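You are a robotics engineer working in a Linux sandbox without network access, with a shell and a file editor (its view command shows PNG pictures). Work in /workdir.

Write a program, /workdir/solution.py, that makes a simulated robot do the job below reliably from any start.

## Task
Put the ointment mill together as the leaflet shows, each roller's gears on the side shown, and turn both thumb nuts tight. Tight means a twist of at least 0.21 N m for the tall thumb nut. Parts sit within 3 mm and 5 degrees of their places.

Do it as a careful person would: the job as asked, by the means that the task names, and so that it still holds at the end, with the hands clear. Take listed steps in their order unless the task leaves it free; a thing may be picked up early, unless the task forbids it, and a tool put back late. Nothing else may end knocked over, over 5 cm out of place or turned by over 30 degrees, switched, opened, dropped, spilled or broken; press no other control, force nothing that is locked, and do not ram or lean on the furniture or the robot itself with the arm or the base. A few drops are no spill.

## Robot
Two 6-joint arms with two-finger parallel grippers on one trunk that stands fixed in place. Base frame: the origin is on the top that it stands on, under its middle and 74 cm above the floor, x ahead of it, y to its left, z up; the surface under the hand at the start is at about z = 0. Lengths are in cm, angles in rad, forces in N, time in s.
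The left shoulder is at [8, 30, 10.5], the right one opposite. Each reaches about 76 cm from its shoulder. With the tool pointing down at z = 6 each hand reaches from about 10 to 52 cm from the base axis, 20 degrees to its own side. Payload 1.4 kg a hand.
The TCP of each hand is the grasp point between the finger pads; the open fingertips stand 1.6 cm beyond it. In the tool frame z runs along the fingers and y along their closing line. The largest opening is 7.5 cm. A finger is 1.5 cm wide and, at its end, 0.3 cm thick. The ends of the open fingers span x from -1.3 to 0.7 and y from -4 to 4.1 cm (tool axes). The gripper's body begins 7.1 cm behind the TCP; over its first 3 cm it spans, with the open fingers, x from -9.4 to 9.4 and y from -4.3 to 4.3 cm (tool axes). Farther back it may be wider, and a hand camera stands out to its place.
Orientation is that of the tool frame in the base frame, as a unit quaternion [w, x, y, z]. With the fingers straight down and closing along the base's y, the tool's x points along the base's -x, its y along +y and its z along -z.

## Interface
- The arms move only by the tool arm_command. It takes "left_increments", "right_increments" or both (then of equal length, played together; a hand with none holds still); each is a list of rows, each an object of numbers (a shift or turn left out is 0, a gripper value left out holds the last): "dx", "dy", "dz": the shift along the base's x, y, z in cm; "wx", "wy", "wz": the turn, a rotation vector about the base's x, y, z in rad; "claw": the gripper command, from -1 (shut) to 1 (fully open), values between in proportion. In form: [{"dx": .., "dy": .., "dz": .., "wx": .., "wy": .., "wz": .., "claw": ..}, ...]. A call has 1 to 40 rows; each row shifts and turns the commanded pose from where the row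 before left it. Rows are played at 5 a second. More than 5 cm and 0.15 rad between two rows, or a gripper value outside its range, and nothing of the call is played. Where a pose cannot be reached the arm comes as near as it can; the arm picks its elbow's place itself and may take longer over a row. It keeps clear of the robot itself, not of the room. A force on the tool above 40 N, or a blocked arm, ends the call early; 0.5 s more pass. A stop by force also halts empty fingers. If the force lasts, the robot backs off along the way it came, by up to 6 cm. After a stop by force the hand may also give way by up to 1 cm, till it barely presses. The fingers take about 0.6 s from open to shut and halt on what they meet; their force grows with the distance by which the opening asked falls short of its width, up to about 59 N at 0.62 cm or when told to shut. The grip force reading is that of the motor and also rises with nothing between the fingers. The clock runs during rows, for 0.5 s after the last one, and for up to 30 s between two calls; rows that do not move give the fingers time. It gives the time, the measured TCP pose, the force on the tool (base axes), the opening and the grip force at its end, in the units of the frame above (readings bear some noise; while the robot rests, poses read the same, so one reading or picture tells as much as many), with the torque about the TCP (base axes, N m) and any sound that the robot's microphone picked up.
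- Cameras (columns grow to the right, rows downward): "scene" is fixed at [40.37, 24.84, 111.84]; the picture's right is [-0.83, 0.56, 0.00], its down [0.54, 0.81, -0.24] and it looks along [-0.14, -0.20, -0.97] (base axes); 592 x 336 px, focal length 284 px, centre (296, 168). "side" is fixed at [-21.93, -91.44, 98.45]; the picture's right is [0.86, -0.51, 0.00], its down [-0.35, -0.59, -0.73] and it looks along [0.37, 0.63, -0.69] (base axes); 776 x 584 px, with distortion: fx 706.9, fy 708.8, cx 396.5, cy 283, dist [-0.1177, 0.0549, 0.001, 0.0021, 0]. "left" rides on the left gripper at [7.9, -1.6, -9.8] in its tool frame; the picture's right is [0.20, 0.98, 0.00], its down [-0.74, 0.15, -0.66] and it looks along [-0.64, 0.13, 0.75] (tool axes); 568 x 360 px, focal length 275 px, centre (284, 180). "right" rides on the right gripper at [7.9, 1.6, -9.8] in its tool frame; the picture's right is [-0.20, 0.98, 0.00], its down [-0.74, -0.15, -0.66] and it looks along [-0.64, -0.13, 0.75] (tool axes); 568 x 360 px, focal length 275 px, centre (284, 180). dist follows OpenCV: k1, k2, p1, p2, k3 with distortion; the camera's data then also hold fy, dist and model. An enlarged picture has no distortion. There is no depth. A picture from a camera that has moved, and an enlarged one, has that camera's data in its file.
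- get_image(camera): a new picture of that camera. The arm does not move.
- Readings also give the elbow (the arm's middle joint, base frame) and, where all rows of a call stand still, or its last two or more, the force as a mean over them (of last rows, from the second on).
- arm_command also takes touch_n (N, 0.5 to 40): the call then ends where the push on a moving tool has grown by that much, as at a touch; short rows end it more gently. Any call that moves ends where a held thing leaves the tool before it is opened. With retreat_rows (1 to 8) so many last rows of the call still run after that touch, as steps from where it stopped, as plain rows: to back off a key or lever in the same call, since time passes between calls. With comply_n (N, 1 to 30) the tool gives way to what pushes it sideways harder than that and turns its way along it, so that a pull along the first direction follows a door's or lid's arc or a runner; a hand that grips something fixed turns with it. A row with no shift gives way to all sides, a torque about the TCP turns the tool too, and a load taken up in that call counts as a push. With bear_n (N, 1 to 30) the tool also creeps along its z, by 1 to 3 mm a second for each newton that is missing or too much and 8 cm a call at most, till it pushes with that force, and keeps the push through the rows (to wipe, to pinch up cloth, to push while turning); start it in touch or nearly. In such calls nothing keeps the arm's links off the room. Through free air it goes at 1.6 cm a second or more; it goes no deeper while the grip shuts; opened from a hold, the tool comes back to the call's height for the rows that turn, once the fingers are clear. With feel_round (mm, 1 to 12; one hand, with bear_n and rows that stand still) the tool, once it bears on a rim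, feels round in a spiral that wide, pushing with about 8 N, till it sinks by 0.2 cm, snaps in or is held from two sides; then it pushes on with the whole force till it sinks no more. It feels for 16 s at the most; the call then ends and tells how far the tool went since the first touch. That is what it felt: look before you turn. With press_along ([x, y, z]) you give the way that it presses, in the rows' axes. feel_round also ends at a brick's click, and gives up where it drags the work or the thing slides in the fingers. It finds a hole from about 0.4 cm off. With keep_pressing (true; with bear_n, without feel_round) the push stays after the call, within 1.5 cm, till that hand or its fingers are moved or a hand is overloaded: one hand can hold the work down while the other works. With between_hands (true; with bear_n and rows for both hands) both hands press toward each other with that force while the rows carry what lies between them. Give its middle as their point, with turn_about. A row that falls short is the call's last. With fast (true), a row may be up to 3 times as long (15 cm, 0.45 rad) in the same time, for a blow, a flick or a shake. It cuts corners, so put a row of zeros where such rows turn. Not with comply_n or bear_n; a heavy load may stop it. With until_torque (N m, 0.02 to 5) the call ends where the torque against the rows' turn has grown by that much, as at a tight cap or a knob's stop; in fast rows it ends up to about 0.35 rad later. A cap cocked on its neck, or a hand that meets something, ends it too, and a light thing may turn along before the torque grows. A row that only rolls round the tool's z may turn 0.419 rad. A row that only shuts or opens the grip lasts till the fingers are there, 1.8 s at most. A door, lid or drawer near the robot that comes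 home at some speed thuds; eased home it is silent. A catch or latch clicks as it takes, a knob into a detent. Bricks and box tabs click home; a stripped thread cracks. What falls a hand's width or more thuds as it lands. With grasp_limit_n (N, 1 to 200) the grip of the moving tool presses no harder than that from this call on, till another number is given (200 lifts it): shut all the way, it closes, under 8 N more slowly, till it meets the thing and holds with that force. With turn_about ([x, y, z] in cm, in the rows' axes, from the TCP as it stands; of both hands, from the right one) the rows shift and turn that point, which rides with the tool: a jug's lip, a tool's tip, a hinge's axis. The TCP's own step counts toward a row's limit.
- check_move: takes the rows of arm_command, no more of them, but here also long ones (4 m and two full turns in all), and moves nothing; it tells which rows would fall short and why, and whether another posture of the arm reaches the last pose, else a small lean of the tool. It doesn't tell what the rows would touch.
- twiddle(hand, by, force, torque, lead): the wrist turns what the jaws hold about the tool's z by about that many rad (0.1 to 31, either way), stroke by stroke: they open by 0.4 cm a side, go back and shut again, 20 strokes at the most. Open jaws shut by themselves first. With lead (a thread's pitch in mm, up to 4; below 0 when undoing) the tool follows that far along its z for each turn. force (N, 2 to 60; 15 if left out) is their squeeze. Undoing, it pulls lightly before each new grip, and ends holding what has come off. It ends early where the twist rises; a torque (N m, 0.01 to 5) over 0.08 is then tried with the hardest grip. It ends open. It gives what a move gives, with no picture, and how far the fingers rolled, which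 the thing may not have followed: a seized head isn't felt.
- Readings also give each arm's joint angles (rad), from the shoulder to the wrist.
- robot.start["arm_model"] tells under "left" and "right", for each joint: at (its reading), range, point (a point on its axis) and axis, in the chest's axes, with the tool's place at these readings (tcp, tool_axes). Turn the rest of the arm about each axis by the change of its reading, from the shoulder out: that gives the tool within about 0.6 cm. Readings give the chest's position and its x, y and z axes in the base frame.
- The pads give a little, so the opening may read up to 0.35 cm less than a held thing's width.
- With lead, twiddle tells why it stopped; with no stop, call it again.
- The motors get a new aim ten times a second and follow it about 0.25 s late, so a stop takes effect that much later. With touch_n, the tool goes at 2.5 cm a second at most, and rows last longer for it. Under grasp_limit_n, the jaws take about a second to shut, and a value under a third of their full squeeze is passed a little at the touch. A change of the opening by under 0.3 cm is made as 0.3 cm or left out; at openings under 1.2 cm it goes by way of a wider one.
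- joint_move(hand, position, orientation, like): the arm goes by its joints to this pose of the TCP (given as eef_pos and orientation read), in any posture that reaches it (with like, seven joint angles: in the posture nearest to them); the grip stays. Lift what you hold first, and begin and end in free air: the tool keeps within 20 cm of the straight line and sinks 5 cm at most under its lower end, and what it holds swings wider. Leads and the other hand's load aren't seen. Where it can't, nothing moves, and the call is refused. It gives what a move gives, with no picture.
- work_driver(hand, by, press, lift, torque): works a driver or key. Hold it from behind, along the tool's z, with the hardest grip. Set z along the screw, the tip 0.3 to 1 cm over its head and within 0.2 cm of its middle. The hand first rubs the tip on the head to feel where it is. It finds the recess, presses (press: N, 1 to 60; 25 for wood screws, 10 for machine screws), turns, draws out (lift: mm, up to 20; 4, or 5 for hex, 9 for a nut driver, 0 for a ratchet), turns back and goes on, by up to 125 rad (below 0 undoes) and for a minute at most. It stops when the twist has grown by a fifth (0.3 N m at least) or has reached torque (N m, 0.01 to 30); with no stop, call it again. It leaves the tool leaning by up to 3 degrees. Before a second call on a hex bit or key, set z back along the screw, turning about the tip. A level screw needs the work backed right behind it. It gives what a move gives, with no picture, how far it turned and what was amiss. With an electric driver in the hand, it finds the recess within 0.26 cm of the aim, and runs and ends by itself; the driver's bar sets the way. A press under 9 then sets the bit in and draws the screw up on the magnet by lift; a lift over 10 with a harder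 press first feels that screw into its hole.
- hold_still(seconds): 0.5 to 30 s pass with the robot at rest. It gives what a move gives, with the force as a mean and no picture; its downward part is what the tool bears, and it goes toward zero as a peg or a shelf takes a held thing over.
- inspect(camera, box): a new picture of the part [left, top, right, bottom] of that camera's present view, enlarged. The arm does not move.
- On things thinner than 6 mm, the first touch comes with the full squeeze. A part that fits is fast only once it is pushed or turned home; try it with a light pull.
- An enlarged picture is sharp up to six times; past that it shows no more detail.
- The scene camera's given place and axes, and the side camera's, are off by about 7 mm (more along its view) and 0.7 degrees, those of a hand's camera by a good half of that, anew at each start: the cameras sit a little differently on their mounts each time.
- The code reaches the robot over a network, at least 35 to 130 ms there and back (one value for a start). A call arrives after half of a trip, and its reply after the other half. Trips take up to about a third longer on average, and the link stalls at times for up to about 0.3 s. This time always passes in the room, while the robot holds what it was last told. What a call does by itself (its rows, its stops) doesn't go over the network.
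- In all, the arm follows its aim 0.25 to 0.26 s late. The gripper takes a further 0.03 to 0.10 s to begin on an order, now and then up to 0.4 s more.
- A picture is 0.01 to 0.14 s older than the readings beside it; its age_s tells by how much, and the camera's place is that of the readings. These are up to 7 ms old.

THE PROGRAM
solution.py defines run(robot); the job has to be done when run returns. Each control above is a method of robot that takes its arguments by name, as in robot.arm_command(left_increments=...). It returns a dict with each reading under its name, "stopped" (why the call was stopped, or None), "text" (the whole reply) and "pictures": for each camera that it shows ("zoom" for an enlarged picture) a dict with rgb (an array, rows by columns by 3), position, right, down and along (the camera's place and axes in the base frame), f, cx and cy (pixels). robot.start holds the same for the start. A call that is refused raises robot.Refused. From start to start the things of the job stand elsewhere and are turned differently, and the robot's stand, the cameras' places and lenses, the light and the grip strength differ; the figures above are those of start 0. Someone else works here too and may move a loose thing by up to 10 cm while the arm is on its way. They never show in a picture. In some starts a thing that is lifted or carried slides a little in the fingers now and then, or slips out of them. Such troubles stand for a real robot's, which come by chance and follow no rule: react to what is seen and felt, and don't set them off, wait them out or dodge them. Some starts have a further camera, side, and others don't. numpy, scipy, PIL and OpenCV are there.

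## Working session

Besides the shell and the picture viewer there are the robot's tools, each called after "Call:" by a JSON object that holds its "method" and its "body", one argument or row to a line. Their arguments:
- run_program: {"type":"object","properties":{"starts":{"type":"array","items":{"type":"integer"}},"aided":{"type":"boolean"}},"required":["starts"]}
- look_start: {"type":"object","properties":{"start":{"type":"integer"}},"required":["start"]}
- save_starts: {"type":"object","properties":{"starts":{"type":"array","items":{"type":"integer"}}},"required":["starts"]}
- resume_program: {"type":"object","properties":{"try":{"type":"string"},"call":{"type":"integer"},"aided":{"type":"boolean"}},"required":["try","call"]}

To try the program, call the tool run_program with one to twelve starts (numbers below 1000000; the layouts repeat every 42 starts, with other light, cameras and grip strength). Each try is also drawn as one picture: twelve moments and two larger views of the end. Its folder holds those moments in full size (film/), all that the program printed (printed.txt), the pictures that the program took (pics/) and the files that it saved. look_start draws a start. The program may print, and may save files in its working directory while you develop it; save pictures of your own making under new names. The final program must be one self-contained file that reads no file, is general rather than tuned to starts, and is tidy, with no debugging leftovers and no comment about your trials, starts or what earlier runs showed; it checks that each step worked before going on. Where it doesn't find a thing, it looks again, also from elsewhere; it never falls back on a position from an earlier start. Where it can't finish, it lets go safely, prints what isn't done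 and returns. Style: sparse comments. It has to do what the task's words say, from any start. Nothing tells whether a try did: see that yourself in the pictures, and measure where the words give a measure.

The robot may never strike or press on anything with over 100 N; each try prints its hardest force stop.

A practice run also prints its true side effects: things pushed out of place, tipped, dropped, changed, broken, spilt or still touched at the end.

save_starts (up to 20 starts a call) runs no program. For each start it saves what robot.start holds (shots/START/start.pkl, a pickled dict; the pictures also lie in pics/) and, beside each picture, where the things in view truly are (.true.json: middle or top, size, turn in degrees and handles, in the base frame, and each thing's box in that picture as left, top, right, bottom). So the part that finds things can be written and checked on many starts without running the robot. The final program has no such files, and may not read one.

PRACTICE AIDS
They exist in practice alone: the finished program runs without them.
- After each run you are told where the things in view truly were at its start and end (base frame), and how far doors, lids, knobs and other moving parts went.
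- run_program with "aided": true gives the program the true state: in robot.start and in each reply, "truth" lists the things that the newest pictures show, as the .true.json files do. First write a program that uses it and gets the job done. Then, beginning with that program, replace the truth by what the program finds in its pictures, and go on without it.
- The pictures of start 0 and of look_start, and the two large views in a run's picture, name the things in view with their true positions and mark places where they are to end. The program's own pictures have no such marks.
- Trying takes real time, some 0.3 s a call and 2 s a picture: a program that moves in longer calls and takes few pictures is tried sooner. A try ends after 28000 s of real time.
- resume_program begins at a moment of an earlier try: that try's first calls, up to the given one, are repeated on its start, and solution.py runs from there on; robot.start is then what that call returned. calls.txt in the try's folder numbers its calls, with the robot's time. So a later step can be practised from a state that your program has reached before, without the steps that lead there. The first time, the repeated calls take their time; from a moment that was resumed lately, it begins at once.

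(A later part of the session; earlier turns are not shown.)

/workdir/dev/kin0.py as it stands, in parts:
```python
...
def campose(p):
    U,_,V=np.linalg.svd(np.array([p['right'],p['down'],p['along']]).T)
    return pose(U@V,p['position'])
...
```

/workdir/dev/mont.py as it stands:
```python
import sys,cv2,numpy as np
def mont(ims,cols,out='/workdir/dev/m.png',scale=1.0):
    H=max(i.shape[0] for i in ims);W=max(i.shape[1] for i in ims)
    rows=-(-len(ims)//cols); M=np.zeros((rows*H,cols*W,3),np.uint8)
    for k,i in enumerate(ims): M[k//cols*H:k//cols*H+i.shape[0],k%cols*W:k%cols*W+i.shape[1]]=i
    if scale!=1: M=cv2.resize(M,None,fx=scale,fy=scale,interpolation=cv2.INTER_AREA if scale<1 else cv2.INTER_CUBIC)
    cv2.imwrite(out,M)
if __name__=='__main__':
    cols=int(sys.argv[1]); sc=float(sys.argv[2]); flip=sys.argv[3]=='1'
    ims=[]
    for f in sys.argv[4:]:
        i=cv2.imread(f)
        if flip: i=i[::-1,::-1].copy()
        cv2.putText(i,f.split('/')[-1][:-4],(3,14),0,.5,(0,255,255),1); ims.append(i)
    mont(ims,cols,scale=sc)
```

Call:
{"method": "run_program", "body": {
  "starts": [0,2,5,8,13,17,20,38],
  "aided": true
}}

```text
start 0: the program ran to its end; ended at 92 s after 110 calls; force stops 0; side effects: none; picture: runs/009_start0/film.png
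truly, at the start (base frame, cm): drip pan middle [16.4, -15.5, 0.9], turned -34.0 degrees; outlet chute middle [37.1, -18.9, 3.3], turned -88.0 degrees; feed hopper middle [23.8, -33.2, 1.9], turned -1.0 degrees; bearing bar middle [20.6, -42.8, 1.8], turned -80.0 degrees; bearing bar middle [47.3, -28.2, 1.8], turned -123.0 degrees; red geared roller middle [33.9, 33.5, 3.9], turned -19.0 degrees; yellow geared roller middle [35.5, 40.9, 3.9], turned -19.0 degrees; green geared roller middle [30.6, 26.7, 3.9], turned -19.0 degrees; tall thumb nut middle [50.8, 27.9, 1.5], turned -26.0 degrees; tall thumb nut middle [61.8, 36.4, 1.5], turned -127.0 degrees; roller draining rack middle [33.9, 36.1, 2.3], turned -19.0 degrees; ointment mill frame middle [30.4, 5.0, 7.2], turned -90.0 degrees; leaflet middle [65.1, 9.1, 13.3], turned -89.0 degrees; batch label box middle [69.9, -53.0, 2.5], turned -102.0 degrees
truly, at the end (base frame, cm): drip pan middle [16.4, -15.5, 0.9], turned -34.0 degrees; outlet chute middle [37.1, -18.9, 3.3], turned -88.0 degrees; feed hopper middle [23.8, -33.2, 1.9], turned -1.0 degrees; bearing bar middle [20.6, -42.8, 1.8], turned -80.0 degrees; bearing bar middle [47.3, -28.2, 1.8], turned -123.0 degrees; red geared roller middle [33.9, 33.5, 3.9], turned -19.0 degrees; yellow geared roller middle [35.5, 40.9, 3.9], turned -19.0 degrees; green geared roller middle [30.6, 26.7, 3.9], turned -19.0 degrees; tall thumb nut middle [50.8, 27.9, 1.5], turned -26.0 degrees; tall thumb nut middle [61.8, 36.4, 1.5], turned -127.0 degrees; roller draining rack middle [33.9, 36.1, 2.3], turned -19.0 degrees

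start 2: the program ran to its end; ended at 90 s after 108 calls; force stops 0; side effects: none; picture: runs/009_start2/film.png
truly, at the start (base frame, cm): drip pan middle [24.1, -5.2, 0.9], turned 57.0 degrees; outlet chute middle [47.2, -3.5, 3.3], turned 82.0 degrees; feed hopper middle [23.1, -24.5, 1.9], turned -133.0 degrees; bearing bar middle [39.6, -17.7, 1.8], turned -135.0 degrees; bearing bar middle [51.9, -30.7, 1.8], turned -63.0 degrees; red geared roller middle [37.6, 36.8, 3.9], turned 2.0 degrees; yellow geared roller middle [36.5, 44.3, 3.9], turned 2.0 degrees; green geared roller middle [36.9, 29.3, 3.9], turned 2.0 degrees; tall thumb nut middle [52.4, 37.9, 1.5], turned -34.0 degrees; tall thumb nut middle [29.4, 54.9, 1.5], turned 85.0 degrees; roller draining rack middle [36.6, 39.2, 2.3], turned 2.0 degrees; ointment mill frame middle [30.4, 15.0, 7.2], turned -90.0 degrees; leaflet middle [66.3, 15.0, 13.3], turned -90.0 degrees; batch label box middle [69.9, -43.0, 2.5], turned -102.0 degrees
truly, at the end (base frame, cm): drip pan middle [24.1, -5.2, 0.9], turned 57.0 degrees; outlet chute middle [47.2, -3.5, 3.3], turned 82.0 degrees; feed hopper middle [23.1, -24.5, 1.9], turned -133.0 degrees; bearing bar middle [39.6, -17.7, 1.8], turned -135.0 degrees; bearing bar middle [51.9, -30.7, 1.8], turned -63.0 degrees; red geared roller middle [37.6, 36.8, 3.9], turned 2.0 degrees; yellow geared roller middle [36.5, 44.3, 3.9], turned 2.0 degrees; green geared roller middle [36.9, 29.3, 3.9], turned 2.0 degrees; tall thumb nut middle [52.4, 37.9, 1.5], turned -34.0 degrees; tall thumb nut middle [29.4, 54.9, 1.5], turned 85.0 degrees; roller draining rack middle [36.6, 39.2, 2.3], turned 2.0 degrees; ointment mill frame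 middle [30.4, 15.0, 7.2], turned -90.0 degrees

start 5: the program ran to its end; ended at 84 s after 110 calls; force stops 0; side effects: none; picture: runs/009_start5/film.png
truly, at the start (base frame, cm): drip pan middle [21.1, -15.1, 0.9], turned 175.0 degrees; outlet chute middle [62.1, -26.2, 3.3], turned -64.0 degrees; feed hopper middle [23.3, -36.0, 1.9], turned 73.0 degrees; bearing bar middle [41.6, -22.1, 1.8], turned 93.0 degrees; bearing bar middle [37.9, -33.5, 1.8], turned -4.0 degrees; red geared roller middle [37.9, 30.3, 3.9], turned -15.0 degrees; yellow geared roller middle [39.0, 37.8, 3.9], turned -15.0 degrees; green geared roller middle [35.0, 23.4, 3.9], turned -15.0 degrees; tall thumb nut middle [17.2, 20.2, 1.5], turned -165.0 degrees; tall thumb nut middle [51.5, 38.4, 1.5], turned -18.0 degrees; roller draining rack middle [37.6, 32.9, 2.3], turned -15.0 degrees; ointment mill frame middle [30.4, 5.0, 7.2], turned -90.0 degrees; leaflet middle [64.9, 8.5, 13.3], turned -87.0 degrees; batch label box middle [69.9, -53.0, 2.5], turned -102.0 degrees
truly, at the end (base frame, cm): drip pan middle [21.1, -15.1, 0.9], turned 175.0 degrees; outlet chute middle [62.1, -26.2, 3.3], turned -64.0 degrees; feed hopper middle [23.3, -36.0, 1.9], turned 73.0 degrees; bearing bar middle [41.6, -22.1, 1.8], turned 93.0 degrees; bearing bar middle [37.9, -33.5, 1.8], turned -4.0 degrees; red geared roller middle [37.9, 30.3, 3.9], turned -15.0 degrees; yellow geared roller middle [39.0, 37.8, 3.9], turned -15.0 degrees; green geared roller middle [35.0, 23.4, 3.9], turned -15.0 degrees; tall thumb nut middle [17.2, 20.2, 1.5], turned -165.0 degrees; tall thumb nut middle [51.5, 38.4, 1.5], turned -18.0 degrees; roller draining rack middle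 [37.6, 32.9, 2.3], turned -15.0 degrees

start 8: the program ran to its end; ended at 88 s after 110 calls; force stops 0; side effects: none; picture: runs/009_start8/film.png
truly, at the start (base frame, cm): drip pan middle [14.5, -8.0, 0.9], turned -75.0 degrees; outlet chute middle [47.2, -10.7, 3.3], turned -75.0 degrees; feed hopper middle [24.9, -30.3, 1.9], turned 46.0 degrees; bearing bar middle [58.5, -34.8, 1.8], turned -129.0 degrees; bearing bar middle [40.2, -27.3, 1.8], turned -128.0 degrees; red geared roller middle [34.2, 33.7, 3.9], turned -1.0 degrees; yellow geared roller middle [33.3, 41.2, 3.9], turned -1.0 degrees; green geared roller middle [33.2, 26.2, 3.9], turned -1.0 degrees; tall thumb nut middle [58.8, 40.3, 1.5], turned 29.0 degrees; tall thumb nut middle [45.0, 48.2, 1.5], turned 179.0 degrees; roller draining rack middle [33.3, 36.2, 2.3], turned -1.0 degrees; batch label box middle [69.9, -48.0, 2.5], turned -102.0 degrees; ointment mill frame middle [30.4, 10.0, 7.2], turned -90.0 degrees
truly, at the end (base frame, cm): drip pan middle [14.5, -8.0, 0.9], turned -75.0 degrees; outlet chute middle [47.2, -10.7, 3.3], turned -75.0 degrees; feed hopper middle [24.9, -30.3, 1.9], turned 46.0 degrees; bearing bar middle [58.5, -34.8, 1.8], turned -129.0 degrees; bearing bar middle [40.2, -27.3, 1.8], turned -128.0 degrees; red geared roller middle [34.2, 33.7, 3.9], turned -1.0 degrees; yellow geared roller middle [33.3, 41.2, 3.9], turned -1.0 degrees; green geared roller middle [33.2, 26.2, 3.9], turned -1.0 degrees; tall thumb nut middle [58.8, 40.3, 1.5], turned 29.0 degrees; tall thumb nut middle [45.0, 48.2, 1.5], turned 179.0 degrees; roller draining rack middle [33.3, 36.2, 2.3], turned -1.0 degrees

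start 13: the program ran to its end; ended at 91 s after 109 calls; force stops 0; side effects: none; picture: runs/009_start13/film.png
truly, at the start (base frame, cm): drip pan middle [38.5, -10.4, 0.9], turned 25.0 degrees; outlet chute middle [42.1, 23.7, 3.3], turned 79.0 degrees; feed hopper middle [21.5, -8.2, 1.9], turned -54.0 degrees; bearing bar middle [54.9, -21.5, 1.8], turned 99.0 degrees; bearing bar middle [23.7, -28.8, 1.8], turned 54.0 degrees; red geared roller middle [26.6, 30.9, 3.9], turned 3.0 degrees; yellow geared roller middle [25.4, 38.4, 3.9], turned 3.0 degrees; green geared roller middle [26.1, 23.4, 3.9], turned 3.0 degrees; tall thumb nut middle [24.9, 51.4, 1.5], turned 163.0 degrees; tall thumb nut middle [39.2, 51.0, 1.5], turned -61.0 degrees; roller draining rack middle [25.6, 33.3, 2.3], turned 3.0 degrees; ointment mill frame middle [25.4, 10.0, 7.2], turned -90.0 degrees; leaflet middle [61.0, 7.4, 13.3], turned -90.0 degrees; batch label box middle [64.9, -48.0, 2.5], turned -102.0 degrees
truly, at the end (base frame, cm): drip pan middle [38.5, -10.4, 0.9], turned 25.0 degrees; outlet chute middle [42.1, 23.7, 3.3], turned 79.0 degrees; feed hopper middle [21.5, -8.2, 1.9], turned -54.0 degrees; bearing bar middle [54.9, -21.5, 1.8], turned 99.0 degrees; bearing bar middle [23.7, -28.8, 1.8], turned 54.0 degrees; red geared roller middle [26.6, 30.9, 3.9], turned 3.0 degrees; yellow geared roller middle [25.4, 38.4, 3.9], turned 3.0 degrees; green geared roller middle [26.1, 23.4, 3.9], turned 3.0 degrees; tall thumb nut middle [24.9, 51.4, 1.5], turned 163.0 degrees; tall thumb nut middle [39.2, 51.0, 1.5], turned -61.0 degrees; roller draining rack middle [25.6, 33.3, 2.3], turned 3.0 degrees; batch label box middle [64.9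, -48.0, 2.5], turned -102.0 degrees; cream base tub middle [64.9, 70.0, 7.0], turned -78.0 degrees

start 17: the program ran to its end; ended at 76 s after 104 calls; force stops 0; side effects: none; picture: runs/009_start17/film.png
truly, at the start (base frame, cm): drip pan middle [45.1, -33.3, 0.9], turned 146.0 degrees; outlet chute middle [44.0, -61.6, 3.3], turned 139.0 degrees; feed hopper middle [17.8, -58.9, 1.9], turned -8.0 degrees; bearing bar middle [16.0, -46.1, 1.8], turned -79.0 degrees; bearing bar middle [30.0, -47.8, 1.8], turned 164.0 degrees; red geared roller middle [34.2, 15.6, 3.9], turned 6.0 degrees; yellow geared roller middle [32.6, 23.0, 3.9], turned 6.0 degrees; green geared roller middle [34.0, 8.1, 3.9], turned 6.0 degrees; tall thumb nut middle [51.3, -12.5, 1.5], turned 178.0 degrees; tall thumb nut middle [44.9, -5.2, 1.5], turned -149.0 degrees; roller draining rack middle [33.0, 18.0, 2.3], turned 6.0 degrees; ointment mill frame middle [30.4, -15.0, 7.2], turned -90.0 degrees; leaflet middle [66.3, -15.0, 13.3], turned -90.0 degrees; cream base tub middle [69.9, 45.0, 7.0], turned -78.0 degrees
truly, at the end (base frame, cm): drip pan middle [45.1, -33.3, 0.9], turned 146.0 degrees; outlet chute middle [44.0, -61.6, 3.3], turned 139.0 degrees; feed hopper middle [17.8, -58.9, 1.9], turned -8.0 degrees; bearing bar middle [16.0, -46.1, 1.8], turned -79.0 degrees; bearing bar middle [30.0, -47.8, 1.8], turned 164.0 degrees; red geared roller middle [34.2, 15.6, 3.9], turned 6.0 degrees; yellow geared roller middle [32.6, 23.0, 3.9], turned 6.0 degrees; green geared roller middle [34.0, 8.1, 3.9], turned 6.0 degrees; tall thumb nut middle [51.3, -12.5, 1.5], turned 178.0 degrees; tall thumb nut middle [44.9, -5.2, 1.5], turned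 -149.0 degrees; roller draining rack middle [33.0, 18.0, 2.3], turned 6.0 degrees

start 20: the program ran to its end; ended at 89 s after 114 calls; force stops 0; side effects: none; picture: runs/009_start20/film.png
truly, at the start (base frame, cm): drip pan middle [37.5, -12.6, 0.9], turned 175.0 degrees; outlet chute middle [59.9, -19.3, 3.3], turned 104.0 degrees; feed hopper middle [18.1, -11.1, 1.9], turned -175.0 degrees; bearing bar middle [29.4, -36.2, 1.8], turned 144.0 degrees; bearing bar middle [40.3, -31.6, 1.8], turned -173.0 degrees; red geared roller middle [25.5, 39.0, 3.9], turned -1.0 degrees; yellow geared roller middle [24.7, 46.5, 3.9], turned -1.0 degrees; green geared roller middle [24.5, 31.5, 3.9], turned -1.0 degrees; tall thumb nut middle [27.9, 23.0, 1.5], turned 2.0 degrees; tall thumb nut middle [40.5, 27.6, 1.5], turned 10.0 degrees; leaflet middle [58.2, 17.9, 13.3], turned -98.0 degrees; roller draining rack middle [24.6, 41.5, 2.3], turned -1.0 degrees; ointment mill frame middle [30.4, 10.0, 7.2], turned -90.0 degrees; batch label box middle [69.9, -48.0, 2.5], turned -102.0 degrees
truly, at the end (base frame, cm): drip pan middle [37.5, -12.6, 0.9], turned 175.0 degrees; outlet chute middle [59.9, -19.3, 3.3], turned 104.0 degrees; feed hopper middle [18.1, -11.1, 1.9], turned -175.0 degrees; bearing bar middle [29.4, -36.2, 1.8], turned 144.0 degrees; bearing bar middle [40.3, -31.6, 1.8], turned -173.0 degrees; red geared roller middle [25.5, 39.0, 3.9], turned -1.0 degrees; yellow geared roller middle [24.7, 46.5, 3.9], turned -1.0 degrees; green geared roller middle [24.5, 31.5, 3.9], turned -1.0 degrees; tall thumb nut middle [27.9, 23.0, 1.5], turned 2.0 degrees; tall thumb nut middle [40.5, 27.6, 1.5], turned 10.0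 degrees; roller draining rack middle [24.6, 41.5, 2.3], turned -1.0 degrees

start 38: the program ran to its end; ended at 88 s after 110 calls; force stops 0; side effects: none; picture: runs/009_start38/film.png
truly, at the start (base frame, cm): drip pan middle [25.7, -6.0, 0.9], turned -43.0 degrees; outlet chute middle [48.7, 19.8, 3.3], turned 86.0 degrees; feed hopper middle [46.0, -24.9, 1.9], turned 143.0 degrees; bearing bar middle [20.4, -22.1, 1.8], turned -1.0 degrees; bearing bar middle [58.4, -20.9, 1.8], turned -153.0 degrees; red geared roller middle [37.8, 41.6, 3.9], turned 1.0 degrees; yellow geared roller middle [36.8, 49.1, 3.9], turned 1.0 degrees; green geared roller middle [37.0, 34.1, 3.9], turned 1.0 degrees; tall thumb nut middle [51.5, 31.4, 1.5], turned 77.0 degrees; tall thumb nut middle [10.1, 48.6, 1.5], turned -143.0 degrees; roller draining rack middle [36.9, 44.0, 2.3], turned 1.0 degrees; batch label box middle [69.9, -43.0, 2.5], turned -102.0 degrees; ointment mill frame middle [30.4, 15.0, 7.2], turned -90.0 degrees
truly, at the end (base frame, cm): drip pan middle [25.7, -6.0, 0.9], turned -43.0 degrees; outlet chute middle [48.7, 19.8, 3.3], turned 86.0 degrees; feed hopper middle [46.0, -24.9, 1.9], turned 143.0 degrees; bearing bar middle [20.4, -22.1, 1.8], turned -1.0 degrees; bearing bar middle [58.4, -20.9, 1.8], turned -153.0 degrees; red geared roller middle [37.8, 41.6, 3.9], turned 1.0 degrees; yellow geared roller middle [36.8, 49.1, 3.9], turned 1.0 degrees; green geared roller middle [37.0, 34.1, 3.9], turned 1.0 degrees; tall thumb nut middle [51.5, 31.4, 1.5], turned 77.0 degrees; tall thumb nut middle [10.1, 48.6, 1.5], turned -143.0 degrees; roller draining rack middle [36.9, 44.0, 2.3], turned 1.0 degrees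; ointment mill frame middle [30.4, 15.0, 7.2], turned -90.0 degrees
```

```bash
cd /workdir; for f in runs/009*/log.txt; do cat $f; echo; done; du -sh runs/009_start0
```

```text
1798934606.4329174 1798934688.1855638
1798934594.986072 1798934677.3355403
1798934593.8036137 1798934669.2755828
1798934593.79137 1798934675.5725682
1798934608.262608 1798934690.1133697
1798934594.9901173 1798934675.856204
1798934606.1994524 1798934683.3796961
1798934608.717023 1798934687.8659275
38M	runs/009_start0
```

```bash
cd /workdir; cat > dev/ds.py <<'E'
import sys; sys.path.insert(0,'/workdir/dev')
from kin0 import *
from mont import mont
STARTS=[0,2,5,8,13,17,20,38]
def load(s,run='009'):
    D=pickle.load(open(f'/workdir/runs/{run}_start{s}/data.pkl','rb'))
    for p in D['pics']: p['rgb']=cv2.imdecode(p['rgb'],1)
    return D
E
cat > dev/v1.py <<'E'
from ds import *
ims=[]
for s in (0,2,13,20):
    D=load(s)
    for p in D['pics']:
        if p['tag'][0]=='side' and p['tag'][2]=='leaflet': ims.append(p['rgb'][...,::-1])
mont(ims,2)
E
cd dev; python3 v1.py
```

```text
(no output)
```

View /workdir/dev/m.png

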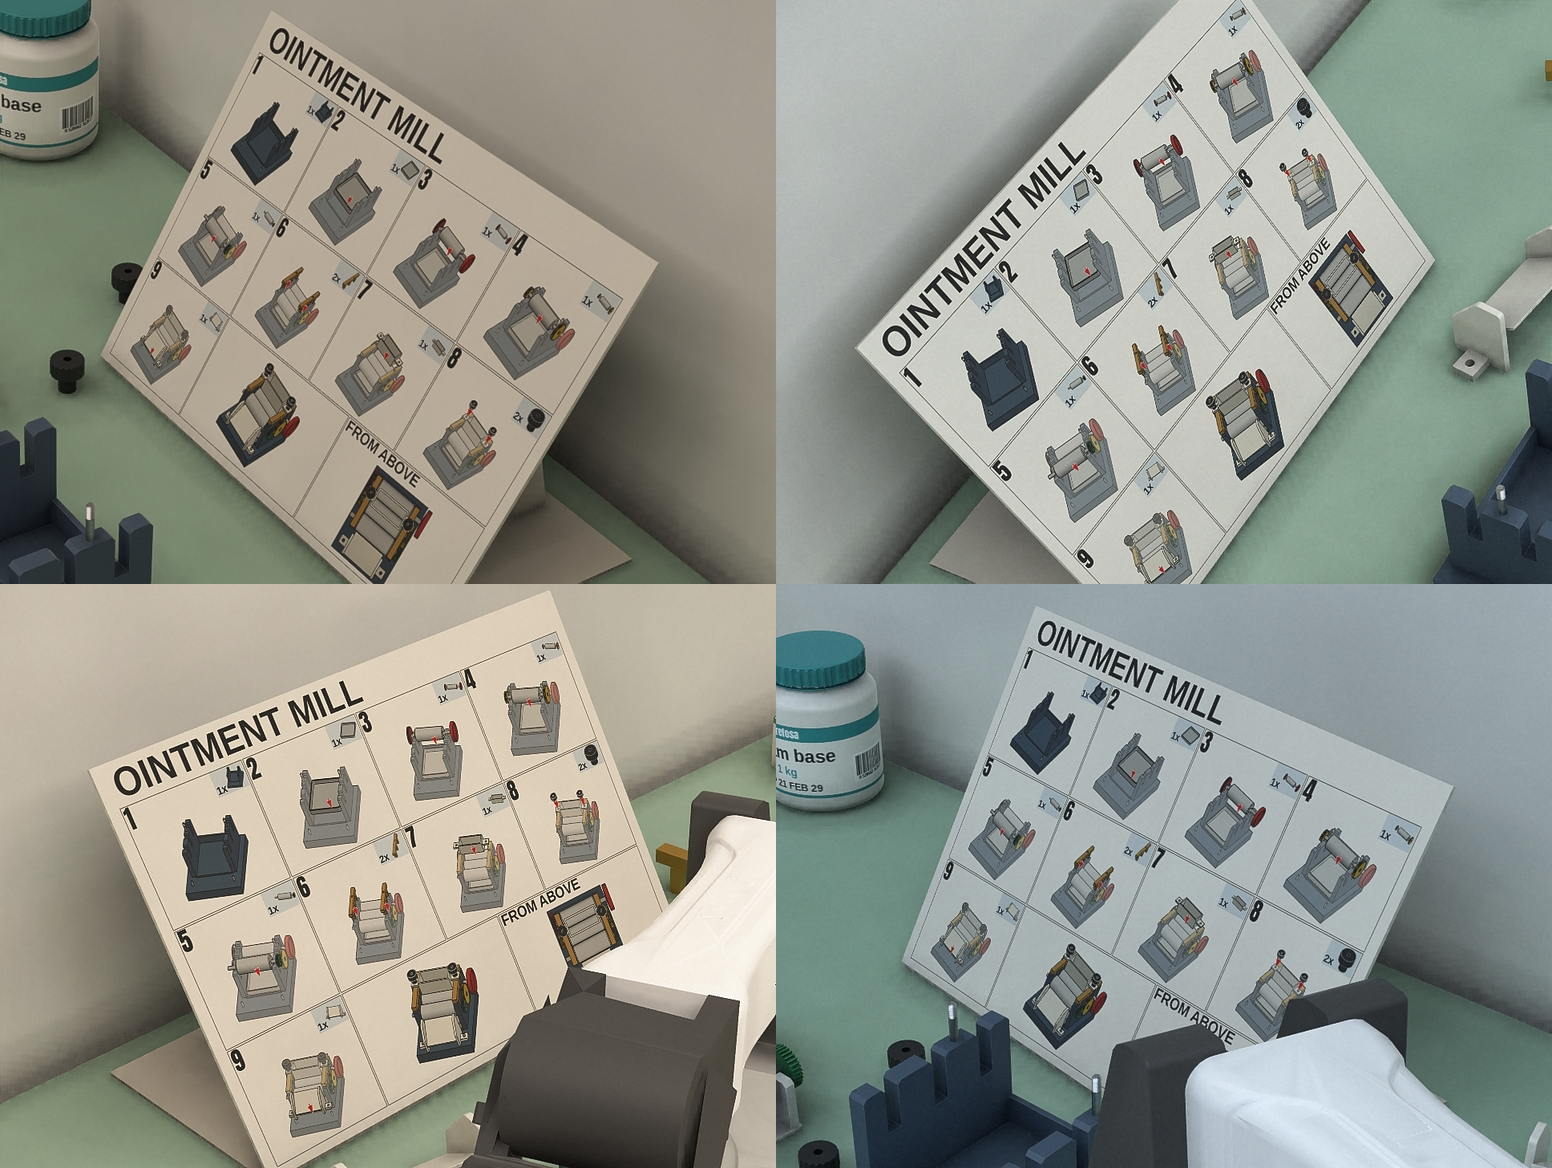

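```bash
cd /workdir/dev; cat > v2.py <<'E'
from ds import *
ims=[]
name=sys.argv[1]; w,h=int(sys.argv[2]),int(sys.argv[3])
for s in STARTS:
    D=load(s)
    for p in D['pics']:
        if p['tag'][0]=='side' and name in p['tag'][2]: ims.append(p['rgb'][292-h//2:292+h//2,388-w//2:388+w//2,::-1]); break
mont(ims[:int(sys.argv[5])],int(sys.argv[4]),scale=float(sys.argv[6]))
E
python3 v2.py chute 640 480 4 8 0.7
```

```text
(no output)
```

View /workdir/dev/m.png

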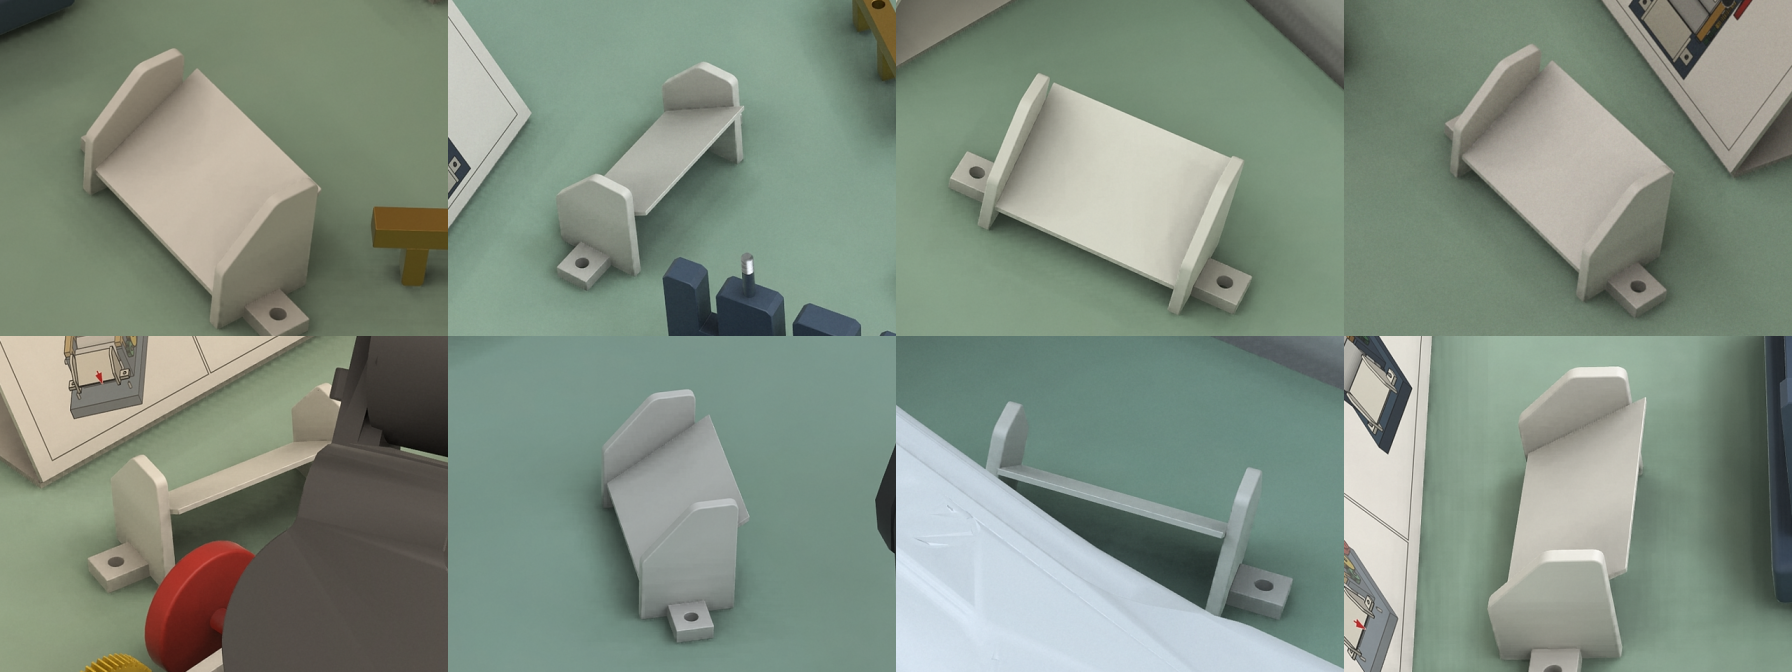

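```bash
cd /workdir/dev; cat > v3.py <<'E'
from ds import *
Ds={s:load(s) for s in (2,5,17,38)}
def get(s,cam,name):
    for p in Ds[s]['pics']:
        if p['tag'][0]==cam and name in p['tag'][2]: return p['rgb'][...,::-1]
ims=[get(5,'side','pan'),get(38,'side','rack'),get(17,'side','rack'),get(5,'side','frame'),get(38,'side','frame'),get(38,'side','hopper')]
mont(ims,3,scale=.8)
ims=[p['rgb'][...,::-1] for p in Ds[5]['pics'] if p['tag'][0]=='claw'][::2]+[p['rgb'][...,::-1] for p in Ds[5]['pics'] if p['tag'][0]=='hand'][::6]
mont(ims,3,'m2.png',scale=.9)
E
python3 v3.py
```

```text
(no output)
```

View /workdir/dev/m.png

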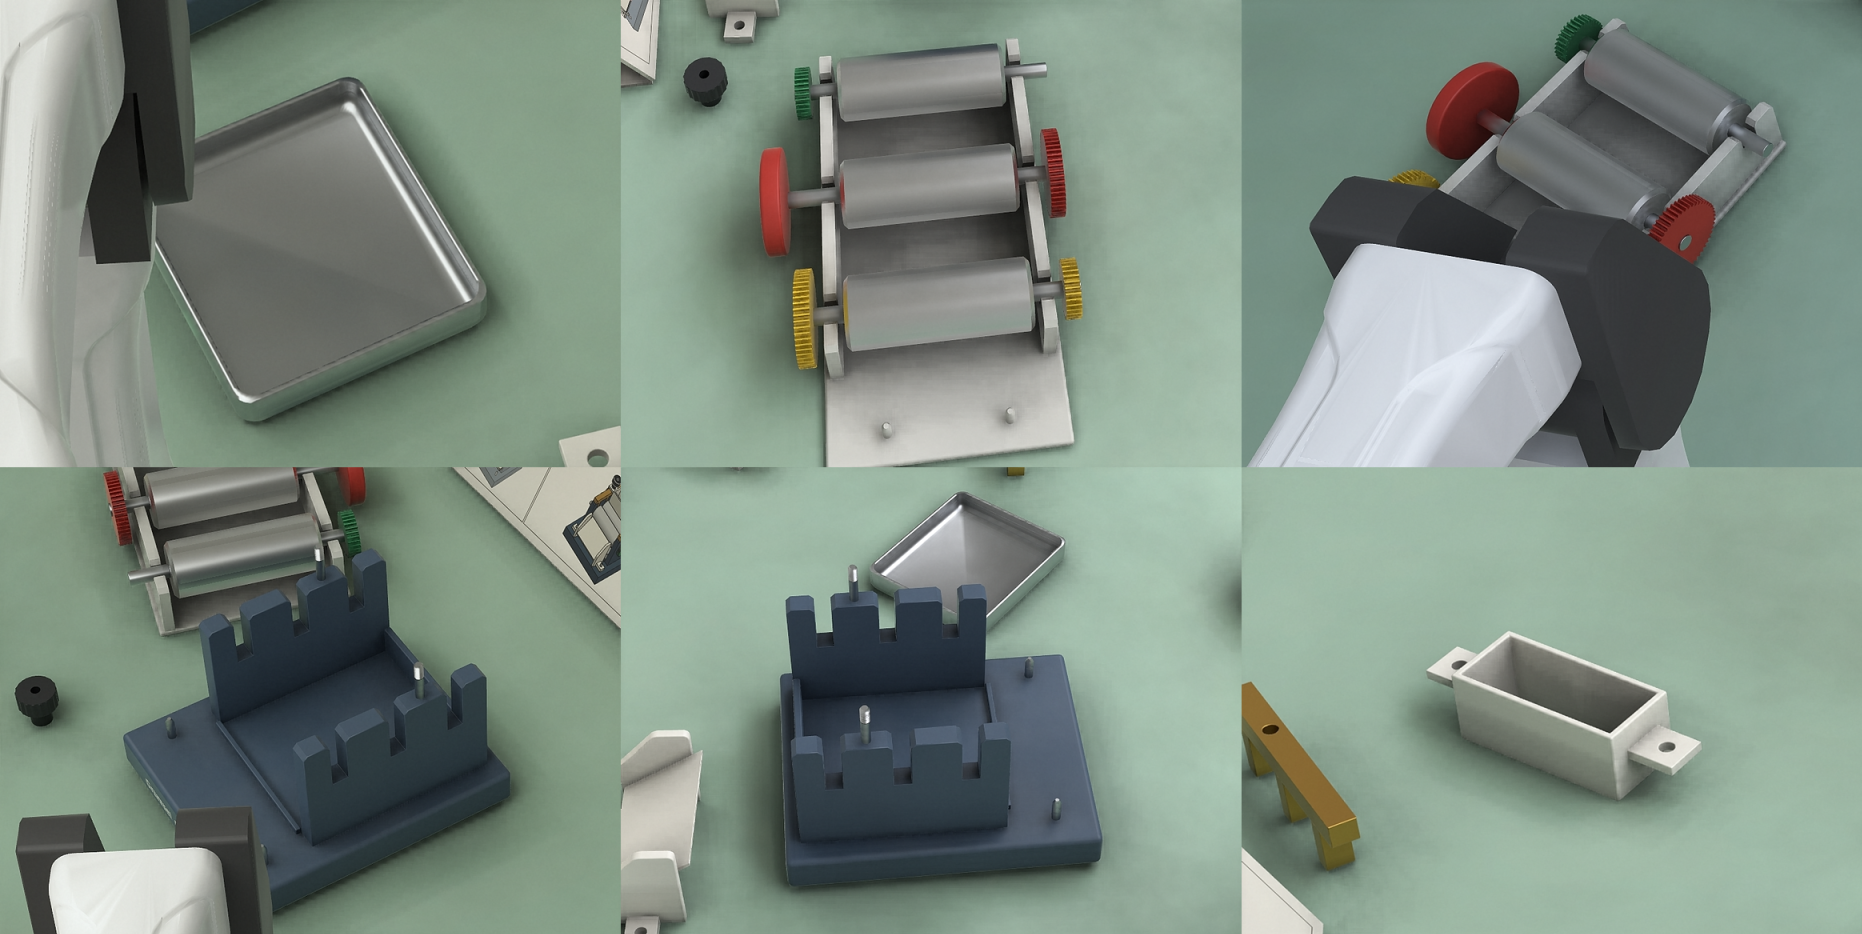

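View /workdir/dev/m2.png

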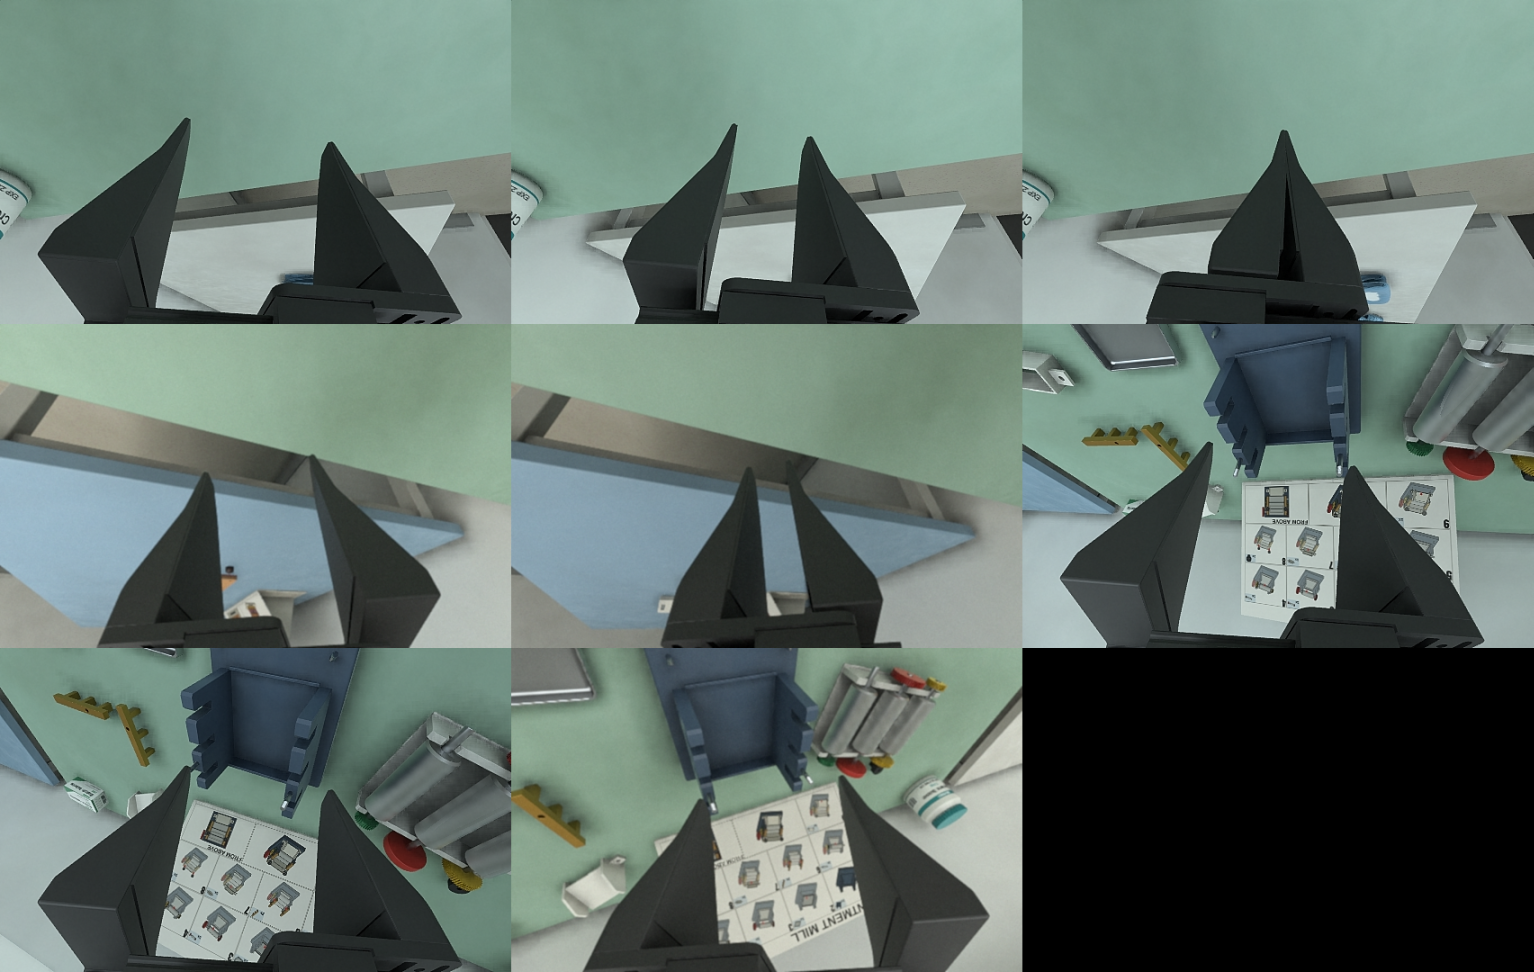

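```bash
mkdir -p /workdir/src; cd /workdir/src; cat > a_base.py <<'E'
"""Assembles the ointment mill: pan, three rollers, two bars, hopper, two thumb nuts, chute."""
import itertools

import cv2
import numpy as np
from scipy.spatial.transform import Rotation

cv2.setNumThreads(1)
PI = np.pi
EX, EY, EZ = np.eye(3)
norm = np.linalg.norm


class Trouble(Exception):
    """A step did not work."""


# ---------------------------------------------------------------- poses

def rx(a):
    c, s = np.cos(a), np.sin(a)
    return np.array([[1, 0, 0], [0, c, -s], [0, s, c]])


def ry(a):
    c, s = np.cos(a), np.sin(a)
    return np.array([[c, 0, s], [0, 1, 0], [-s, 0, c]])


def rz(a):
    c, s = np.cos(a), np.sin(a)
    return np.array([[c, -s, 0], [s, c, 0], [0, 0, 1]])


def rot(v):
    return cv2.Rodrigues(np.array(v, float))[0]


def rotvec(R):
    return Rotation.from_matrix(R[:3, :3]).as_rotvec()


def pose(R=None, p=(0, 0, 0)):
    T = np.eye(4)
    T[:3, 3] = p
    if R is not None:
        T[:3, :3] = R
    return T


def shift(x=0.0, y=0.0, z=0.0):
    return pose(p=(x, y, z))


def inv(T):
    return pose(T[:3, :3].T, -T[:3, :3].T @ T[:3, 3])


def apply(T, P):
    return np.asarray(P, float) @ T[:3, :3].T + T[:3, 3]


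def unit(v):
    v = np.asarray(v, float)
    return v / np.maximum(norm(v, axis=-1, keepdims=True), 1e-12)


def wrap(a):
    return (a + PI) % (2 * PI) - PI


def yaw_of(T):
    return np.arctan2(T[1, 0] - T[0, 1], T[0, 0] + T[1, 1])


def nudge(d):
    """The pose given by a shift d[:3] and a rotation vector d[3:]."""
    return pose(rot(d[3:]), d[:3])


def gap(A, B):
    """The nudge, in the axes of A, that leads from A to B."""
    D = inv(A) @ B
    return np.r_[D[:3, 3], rotvec(D)]


def about(point, R):
    return pose(R, point - R @ point)


E
cat > b_geom.py <<'E'
# ---------------------------------------------------------------- solid models

class Solid:
    """A convex polygon drawn out along an axis; its coordinates are the two axes that follow."""

    def __init__(self, polygon, axis, lo, hi, bevel=0.03, smooth=False, drawn=True):
        polygon = np.array(polygon, float)
        after = np.roll(polygon, -1, 0)
        if (polygon[:, 0] * after[:, 1] - polygon[:, 1] * after[:, 0]).sum() < 0:
            polygon = polygon[::-1]
        lo, hi = sorted((lo, hi))
        w, u, v = np.roll(np.eye(3), -axis, 0)
        ring = polygon @ np.array([u, v])
        after = np.roll(ring, -1, 0)
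        sides = unit(np.cross(after - ring, w))
        self.corners = np.vstack([ring + lo * w, ring + hi * w])
        self.normals = np.vstack([sides, -w, w])
        self.offsets = np.r_[(sides * ring).sum(1), -lo, hi]
        self.edges = []
        for i in range(len(ring) if drawn else 0):
            crease = not smooth and sides[i] @ sides[i - 1] < 0.8
            self.edges += [(ring[i] + lo * w, after[i] + lo * w, sides[i], -w, True, bevel),
                           (ring[i] + hi * w, after[i] + hi * w, sides[i], w, True, bevel),
                           (ring[i] + lo * w, ring[i] + hi * w, sides[i], sides[i - 1], crease, bevel)]


def box(x, y, z, **options):
    return Solid([(x[0], y[0]), (x[1], y[0]), (x[1], y[1]), (x[0], y[1])], 2, *z, **options)


def circle(centre, radius, n):
    a = np.arange(n) * 2 * PI / n
    return np.c_[np.cos(a), np.sin(a)] * radius * (1 + 2.5 / n ** 2) + centre


def drum(centre, radius, axis, lo, hi, **options):
    return Solid(circle(centre, radius, 16 if radius < 0.8 else 32), axis, lo, hi, smooth=True, **options)


def rim(centre, radius, z):
    """The edges round the mouth of an upright hole."""
    ring = np.c_[circle(centre, radius, 14), np.full(14, z)]
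    return [(a, b, EZ, EZ, True, 0.0) for a, b in zip(ring, np.roll(ring, -1, 0))]


class Model:
    """A union of solids, with points strewn along its edges."""

    def __init__(self, solids, extra=(), step=0.3):
        self.solids = solids
        self.normals = np.vstack([s.normals for s in solids])
        self.offsets = np.concatenate([s.offsets for s in solids])
        self.first = np.cumsum([0] + [len(s.offsets) for s in solids[:-1]])
        self.corners = np.vstack([s.corners for s in solids])
        self.lo, self.hi = self.corners.min(0), self.corners.max(0)
        self.middle, self.radius = (self.lo + self.hi) / 2, norm(self.hi - self.lo) / 2
        rows = []
        for k, (a, b, n1, n2, crease, bevel) in enumerate([e for s in solids for e in s.edges] + list(extra)):
            length = norm(b - a)
            n = max(1, round(length / step / max(1.0, (length / 3) ** 0.5)))
            rows += [np.r_[a + (b - a) * (i + 0.5) / n, (b - a) / length, n1, n2, crease, bevel, k] for i in range(n)]
        rows = np.array(rows).reshape(-1, 15)
        p, n1, n2 = rows[:, :3], rows[:, 6:9], rows[:, 9:12]
        dot = (n1 * n2).sum(1, keepdims=True)
        buried = [self.depth(p + 0.04 * unit(a - dot * b) + lift * b) > 0
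                  for a, b in ((n1, n2), (n2, n1)) for lift in (-0.01, 0.01)]
        seam = (buried[0] & ~buried[1]) | (buried[2] & ~buried[3]) | (buried[1] & buried[3] & buried[0] & buried[2])
        rows = rows[~seam | (dot[:, 0] > 0.999)]
        self.p, self.t, self.n1, self.n2 = (rows[:, i:i + 3] for i in (0, 3, 6, 9))
        self.crease, self.bevel, self.edge = rows[:, 12] > 0, rows[:, 13:14], rows[:, 14].astype(int)

    def depth(self, P):
        """How far points lie inside; outside it is below 0 and at most the distance."""
        out = np.asarray(P) @ self.normals.T - self.offsets
        return -np.maximum.reduceat(out, self.first, axis=1).min(1)

    def hides(self, eye, P, slack=0.12, grow=0.0):
        """Which of the points it covers, seen from the eye."""
        ray = eye - P
        length = norm(ray, axis=1)
        ray = ray / length[:, None]
        hidden = np.zeros(len(P), bool)
        near = np.flatnonzero(norm(np.cross(ray, self.middle - P), axis=1) < self.radius + grow)
        room = (self.offsets + grow - 0.004 - P[near] @ self.normals.T).astype(np.float32)
        rate = (ray[near] @ self.normals.T).astype(np.float32)
        t = room / np.where(rate == 0, np.float32(1e-9), rate)
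        enter = np.maximum.reduceat(np.where(rate < 0, t, -np.inf), self.first, axis=1)
        leave = np.minimum.reduceat(np.where(rate >= 0, t, np.inf), self.first, axis=1)
        hidden[near] = (np.maximum(enter, slack) < np.minimum(leave, length[near, None])).any(1)
        return hidden

    def outline(self, eye):
        """Points, directions and numbers of the edges that show from the eye."""
        view = eye - self.p
        f1, f2 = (view * self.n1).sum(1) > 0, (view * self.n2).sum(1) > 0
        i = np.flatnonzero((f1 != f2) | (f1 & self.crease))
        i = i[~self.hides(eye, self.p[i])]
        n1, n2, t, r = self.n1[i], self.n2[i], self.t[i], self.bevel[i]
        across = unit(np.cross(t, view[i]))
        sign = np.where((across * (n1 + n2)).sum(1, keepdims=True) < 0, -1, 1)
        out = np.where((f1 != f2)[i, None], across * sign, unit(n1 + n2))
        p = self.p[i] + r * (out - (n1 + n2) / (1 + (n1 * n2).sum(1, keepdims=True)))
        return p, t * sign, self.edge[i]


E
cd ../dev; cat > eng.py <<'E'
import sys,pickle,time,os,glob
sys.path.insert(0,'/workdir/dev')
for f in ('a_base','b_geom'): exec(open(f'/workdir/src/{f}.py').read())
from ds import load,STARTS,mont,campose,tool,joints
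def proj(p,P): return P[:,:2]/P[:,2:]*p['f']+[p['cx'],p['cy']]
def profiles(img,uv,n,R):
    s=np.arange(-R-1,R+2,dtype=np.float32); t=np.c_[-n[:,1],n[:,0]]
    out=0
    for k in (-1.5,0,1.5):
        Q=(uv[:,None]+k*t[:,None]+s[None,:,None]*n[:,None]-.5).astype(np.float32)
        out=out+cv2.remap(img,Q[...,0],Q[...,1],cv2.INTER_LINEAR,borderMode=cv2.BORDER_REPLICATE)/3
    return norm(out[:,2:]-out[:,:-2],axis=2)/2
def prep(p):
    if 'img' not in p: p['img']=cv2.GaussianBlur(p['rgb'].astype(np.float32),(0,0),.7)
    return p['img']
def match(p,M,T,R):
    P,t,e=M.outline(inv(T)[:3,3]); Pc=apply(T,P); uv=proj(p,Pc); d=unit(proj(p,apply(T,P+.01*t))-uv); n=np.c_[d[:,1],-d[:,0]]
    H,W=p['rgb'].shape[:2]
    k=(uv>2).all(1)&(uv<[W-2,H-2]).all(1)&(Pc[:,2]>1); P,uv,n,e=P[k],uv[k],n[k],e[k]
    g=profiles(prep(p),uv,n,R); s=np.arange(-R,R+1)
    pk=np.zeros_like(g,bool); pk[:,1:-1]=(g[:,1:-1]>=g[:,:-2])&(g[:,1:-1]>g[:,2:])
    sc=pk*np.minimum(g,12)*np.exp(-.5*(s/(R*.5))**2); j=sc.argmax(1).clip(1,2*R-1); i=np.arange(len(j))
    a,b,c=g[i,j-1],g[i,j],g[i,j+1]; off=s[j]+(.5*(a-c)/np.minimum(a-2*b+c,-1e-6)).clip(-.5,.5)
    w=np.clip((b-1.5)/6,0,1)*pk[i,j]
    return P,uv,n,off,w,e
def jac(p,T,P,n):
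    Pc=apply(T,P); z=Pc[:,2:]
    g=np.c_[n,-(n*Pc[:,:2]).sum(1,keepdims=True)/z]*p['f']/z; g=g@T[:3,:3]
    return np.c_[g,np.cross(P,g)]
def coarse(p,M,T,R):
    P,t,e=M.outline(inv(T)[:3,3]); uv=proj(p,apply(T,P)); d=unit(proj(p,apply(T,P+.01*t))-uv); n=np.c_[d[:,1],-d[:,0]]
    im=cv2.GaussianBlur(prep(p),(0,0),2.5); gx=cv2.Sobel(im,-1,1,0)/8; gy=cv2.Sobel(im,-1,0,1)/8
    a,b,c=(gx*gx).sum(2),(gx*gy).sum(2),(gy*gy).sum(2); m=a+c+4; c2,s2=(a-c)/m,2*b/m
    H,W=m.shape; best=(-1e9,)
    k=slice(None,None,max(1,len(uv)//300)); uv,n=uv[k],n[k]
    S=np.array(list(itertools.product(range(-R,R+1,3),repeat=2)))
    Q=(uv[None]+S[:,None]).astype(int); x,y=Q[...,0].clip(0,W-1),Q[...,1].clip(0,H-1)
    sc=(c2[y,x]*(n[:,0]**2-n[:,1]**2)+s2[y,x]*2*n[:,0]*n[:,1]).mean(1); s=S[sc.argmax()]
    c=apply(T,M.middle); return shift(*(s*c[2]/p['f']))@T,sc.max()
def fit(p,M,T,sig,Rs=(10,8,6,4,4,3,3)):
    T0=T
    for R in Rs:
        P,uv,n,off,w,e=match(p,M,T,R); J=jac(p,T,P,n); d=np.zeros(6); L=np.diag(1/np.array(sig)**2)
        for it in range(4):
            ww=w/(1+((off-J@d)/(R*.25))**2)/(R*.5)**2
            d=np.linalg.solve(J.T@(J*ww[:,None])+L,J.T@(ww*off)+L@gap(T,T0))
        T=T@nudge(d)
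    return T,((abs(off-J@d)<1.2)&(w>.1)).mean()
def draw(p,M,T,k=1,crop=True):
    im=cv2.resize(p['rgb'][...,::-1],None,fx=k,fy=k,interpolation=cv2.INTER_CUBIC); im=((im/255.)**.75*255).astype(np.uint8)
    P,uv,n,off,w,e=match(p,M,T,3)
    for q,o,ww in zip(uv,off,w): cv2.circle(im,tuple(int(v) for v in (q*k-.5)*16),14,(0,255,0) if abs(o)<1.2 and ww>.1 else (0,0,255),-1,cv2.LINE_AA,4)
    if crop:
        a=(uv.min(0)*k-15).clip(0).astype(int);b=(uv.max(0)*k+15).astype(int); im=im[a[1]:b[1],a[0]:b[0]]
    return im
def views(name,cams=('side','scene'),yaw0=0):
    out=[]
    for s in STARTS:
        D=load(s)
        for p in D['pics']:
            if p['tag'][0] in cams and p['tag']!='scene' and name in p['tag'][2]:
                t=D['truth'][p['tag'][1]]
                p['T']=inv(campose(p))@pose(rz(np.radians(t['yaw']+yaw0)),[*t['centre'][:2],0]); p['s']=s; out.append(p)
    return out
def rect(p,T,o,u,v,ur,vr,k=40):
    U,V=np.meshgrid(np.arange(ur[0],ur[1],1/k),np.arange(vr[1],vr[0],-1/k))
    P=np.array(o)+U.reshape(-1,1)*u+V.reshape(-1,1)*v; q=(proj(p,apply(T,P))-.5).astype(np.float32).reshape(*U.shape,2)
    im=cv2.remap(p['rgb'][...,::-1].copy(),q[...,0],q[...,1],cv2.INTER_CUBIC); im=((im/255.)**.7*255).astype(np.uint8)
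    for a in range(int(np.ceil(ur[0])),int(ur[1])+1):
        cv2.putText(im,str(a),(int((a-ur[0])*k)-4,12),0,.4,(0,255,255),1)
        for b in range(int(np.ceil(vr[0])),int(vr[1])+1):
            cv2.drawMarker(im,(round((a-ur[0])*k),round((vr[1]-b)*k)),(0,0,255),cv2.MARKER_CROSS,5,1)
    for b in range(int(np.ceil(vr[0])),int(vr[1])+1): cv2.putText(im,str(b),(2,int((vr[1]-b)*k)+4),0,.4,(0,255,255),1)
    return im
E
cat > m1.py <<'E'
from eng import *
from scipy.optimize import least_squares
import json
def cam(n):
    p=json.load(open(f'/workdir/runs/005_start0/pics/{n}_zoom.json')); p['C']=campose(p); return p
A,B=cam('004'),cam('005')
pts={'pinLtip':((406,174),(180,275)),'pinRtip':((323,55),(325,454)),'pinLbase':((405,180),(182,308)),'pinRbase':((323,61),(326,488)),'studLtip':((287,234),(425,5)),
'cornerFL':((443,182),(106,305)),'cornerFR':((336,28),(289,545)),'ridgeR':((301,88),(383,441))}
for k,(a,b) in pts.items():
    r=least_squares(lambda X:np.r_[proj(A,apply(inv(A['C']),[X]))[0]-a,(proj(B,apply(inv(B['C']),[X]))[0]-b)/2],[30,5,5]); print(k,r.x-[30.4,5,0],r.fun)
E
python3 m1.py
```

```text
pinLtip [-8.214  7.008  3.493] [-2.186  0.278 -2.124 -0.074]
pinRtip [-8.187 -5.87   3.641] [-2.284  0.246 -2.049  0.005]
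pinLbase [-8.174  7.171  1.523] [-2.068  0.262 -1.996 -0.068]
pinRbase [-8.2   -5.845  1.76 ] [-2.158  0.232 -1.923  0.005]
studLtip [ 3.767  6.906 13.005] [-1.333  0.124 -1.414  0.044]
cornerFL [-10.838   9.149   1.389] [-2.56   0.351 -2.475 -0.133]
cornerFR [-10.92   -7.816   1.612] [-2.39   0.268 -2.081 -0.013]
ridgeR [-5.083 -4.82   2.022] [-2.711  0.272 -2.463  0.041]
```

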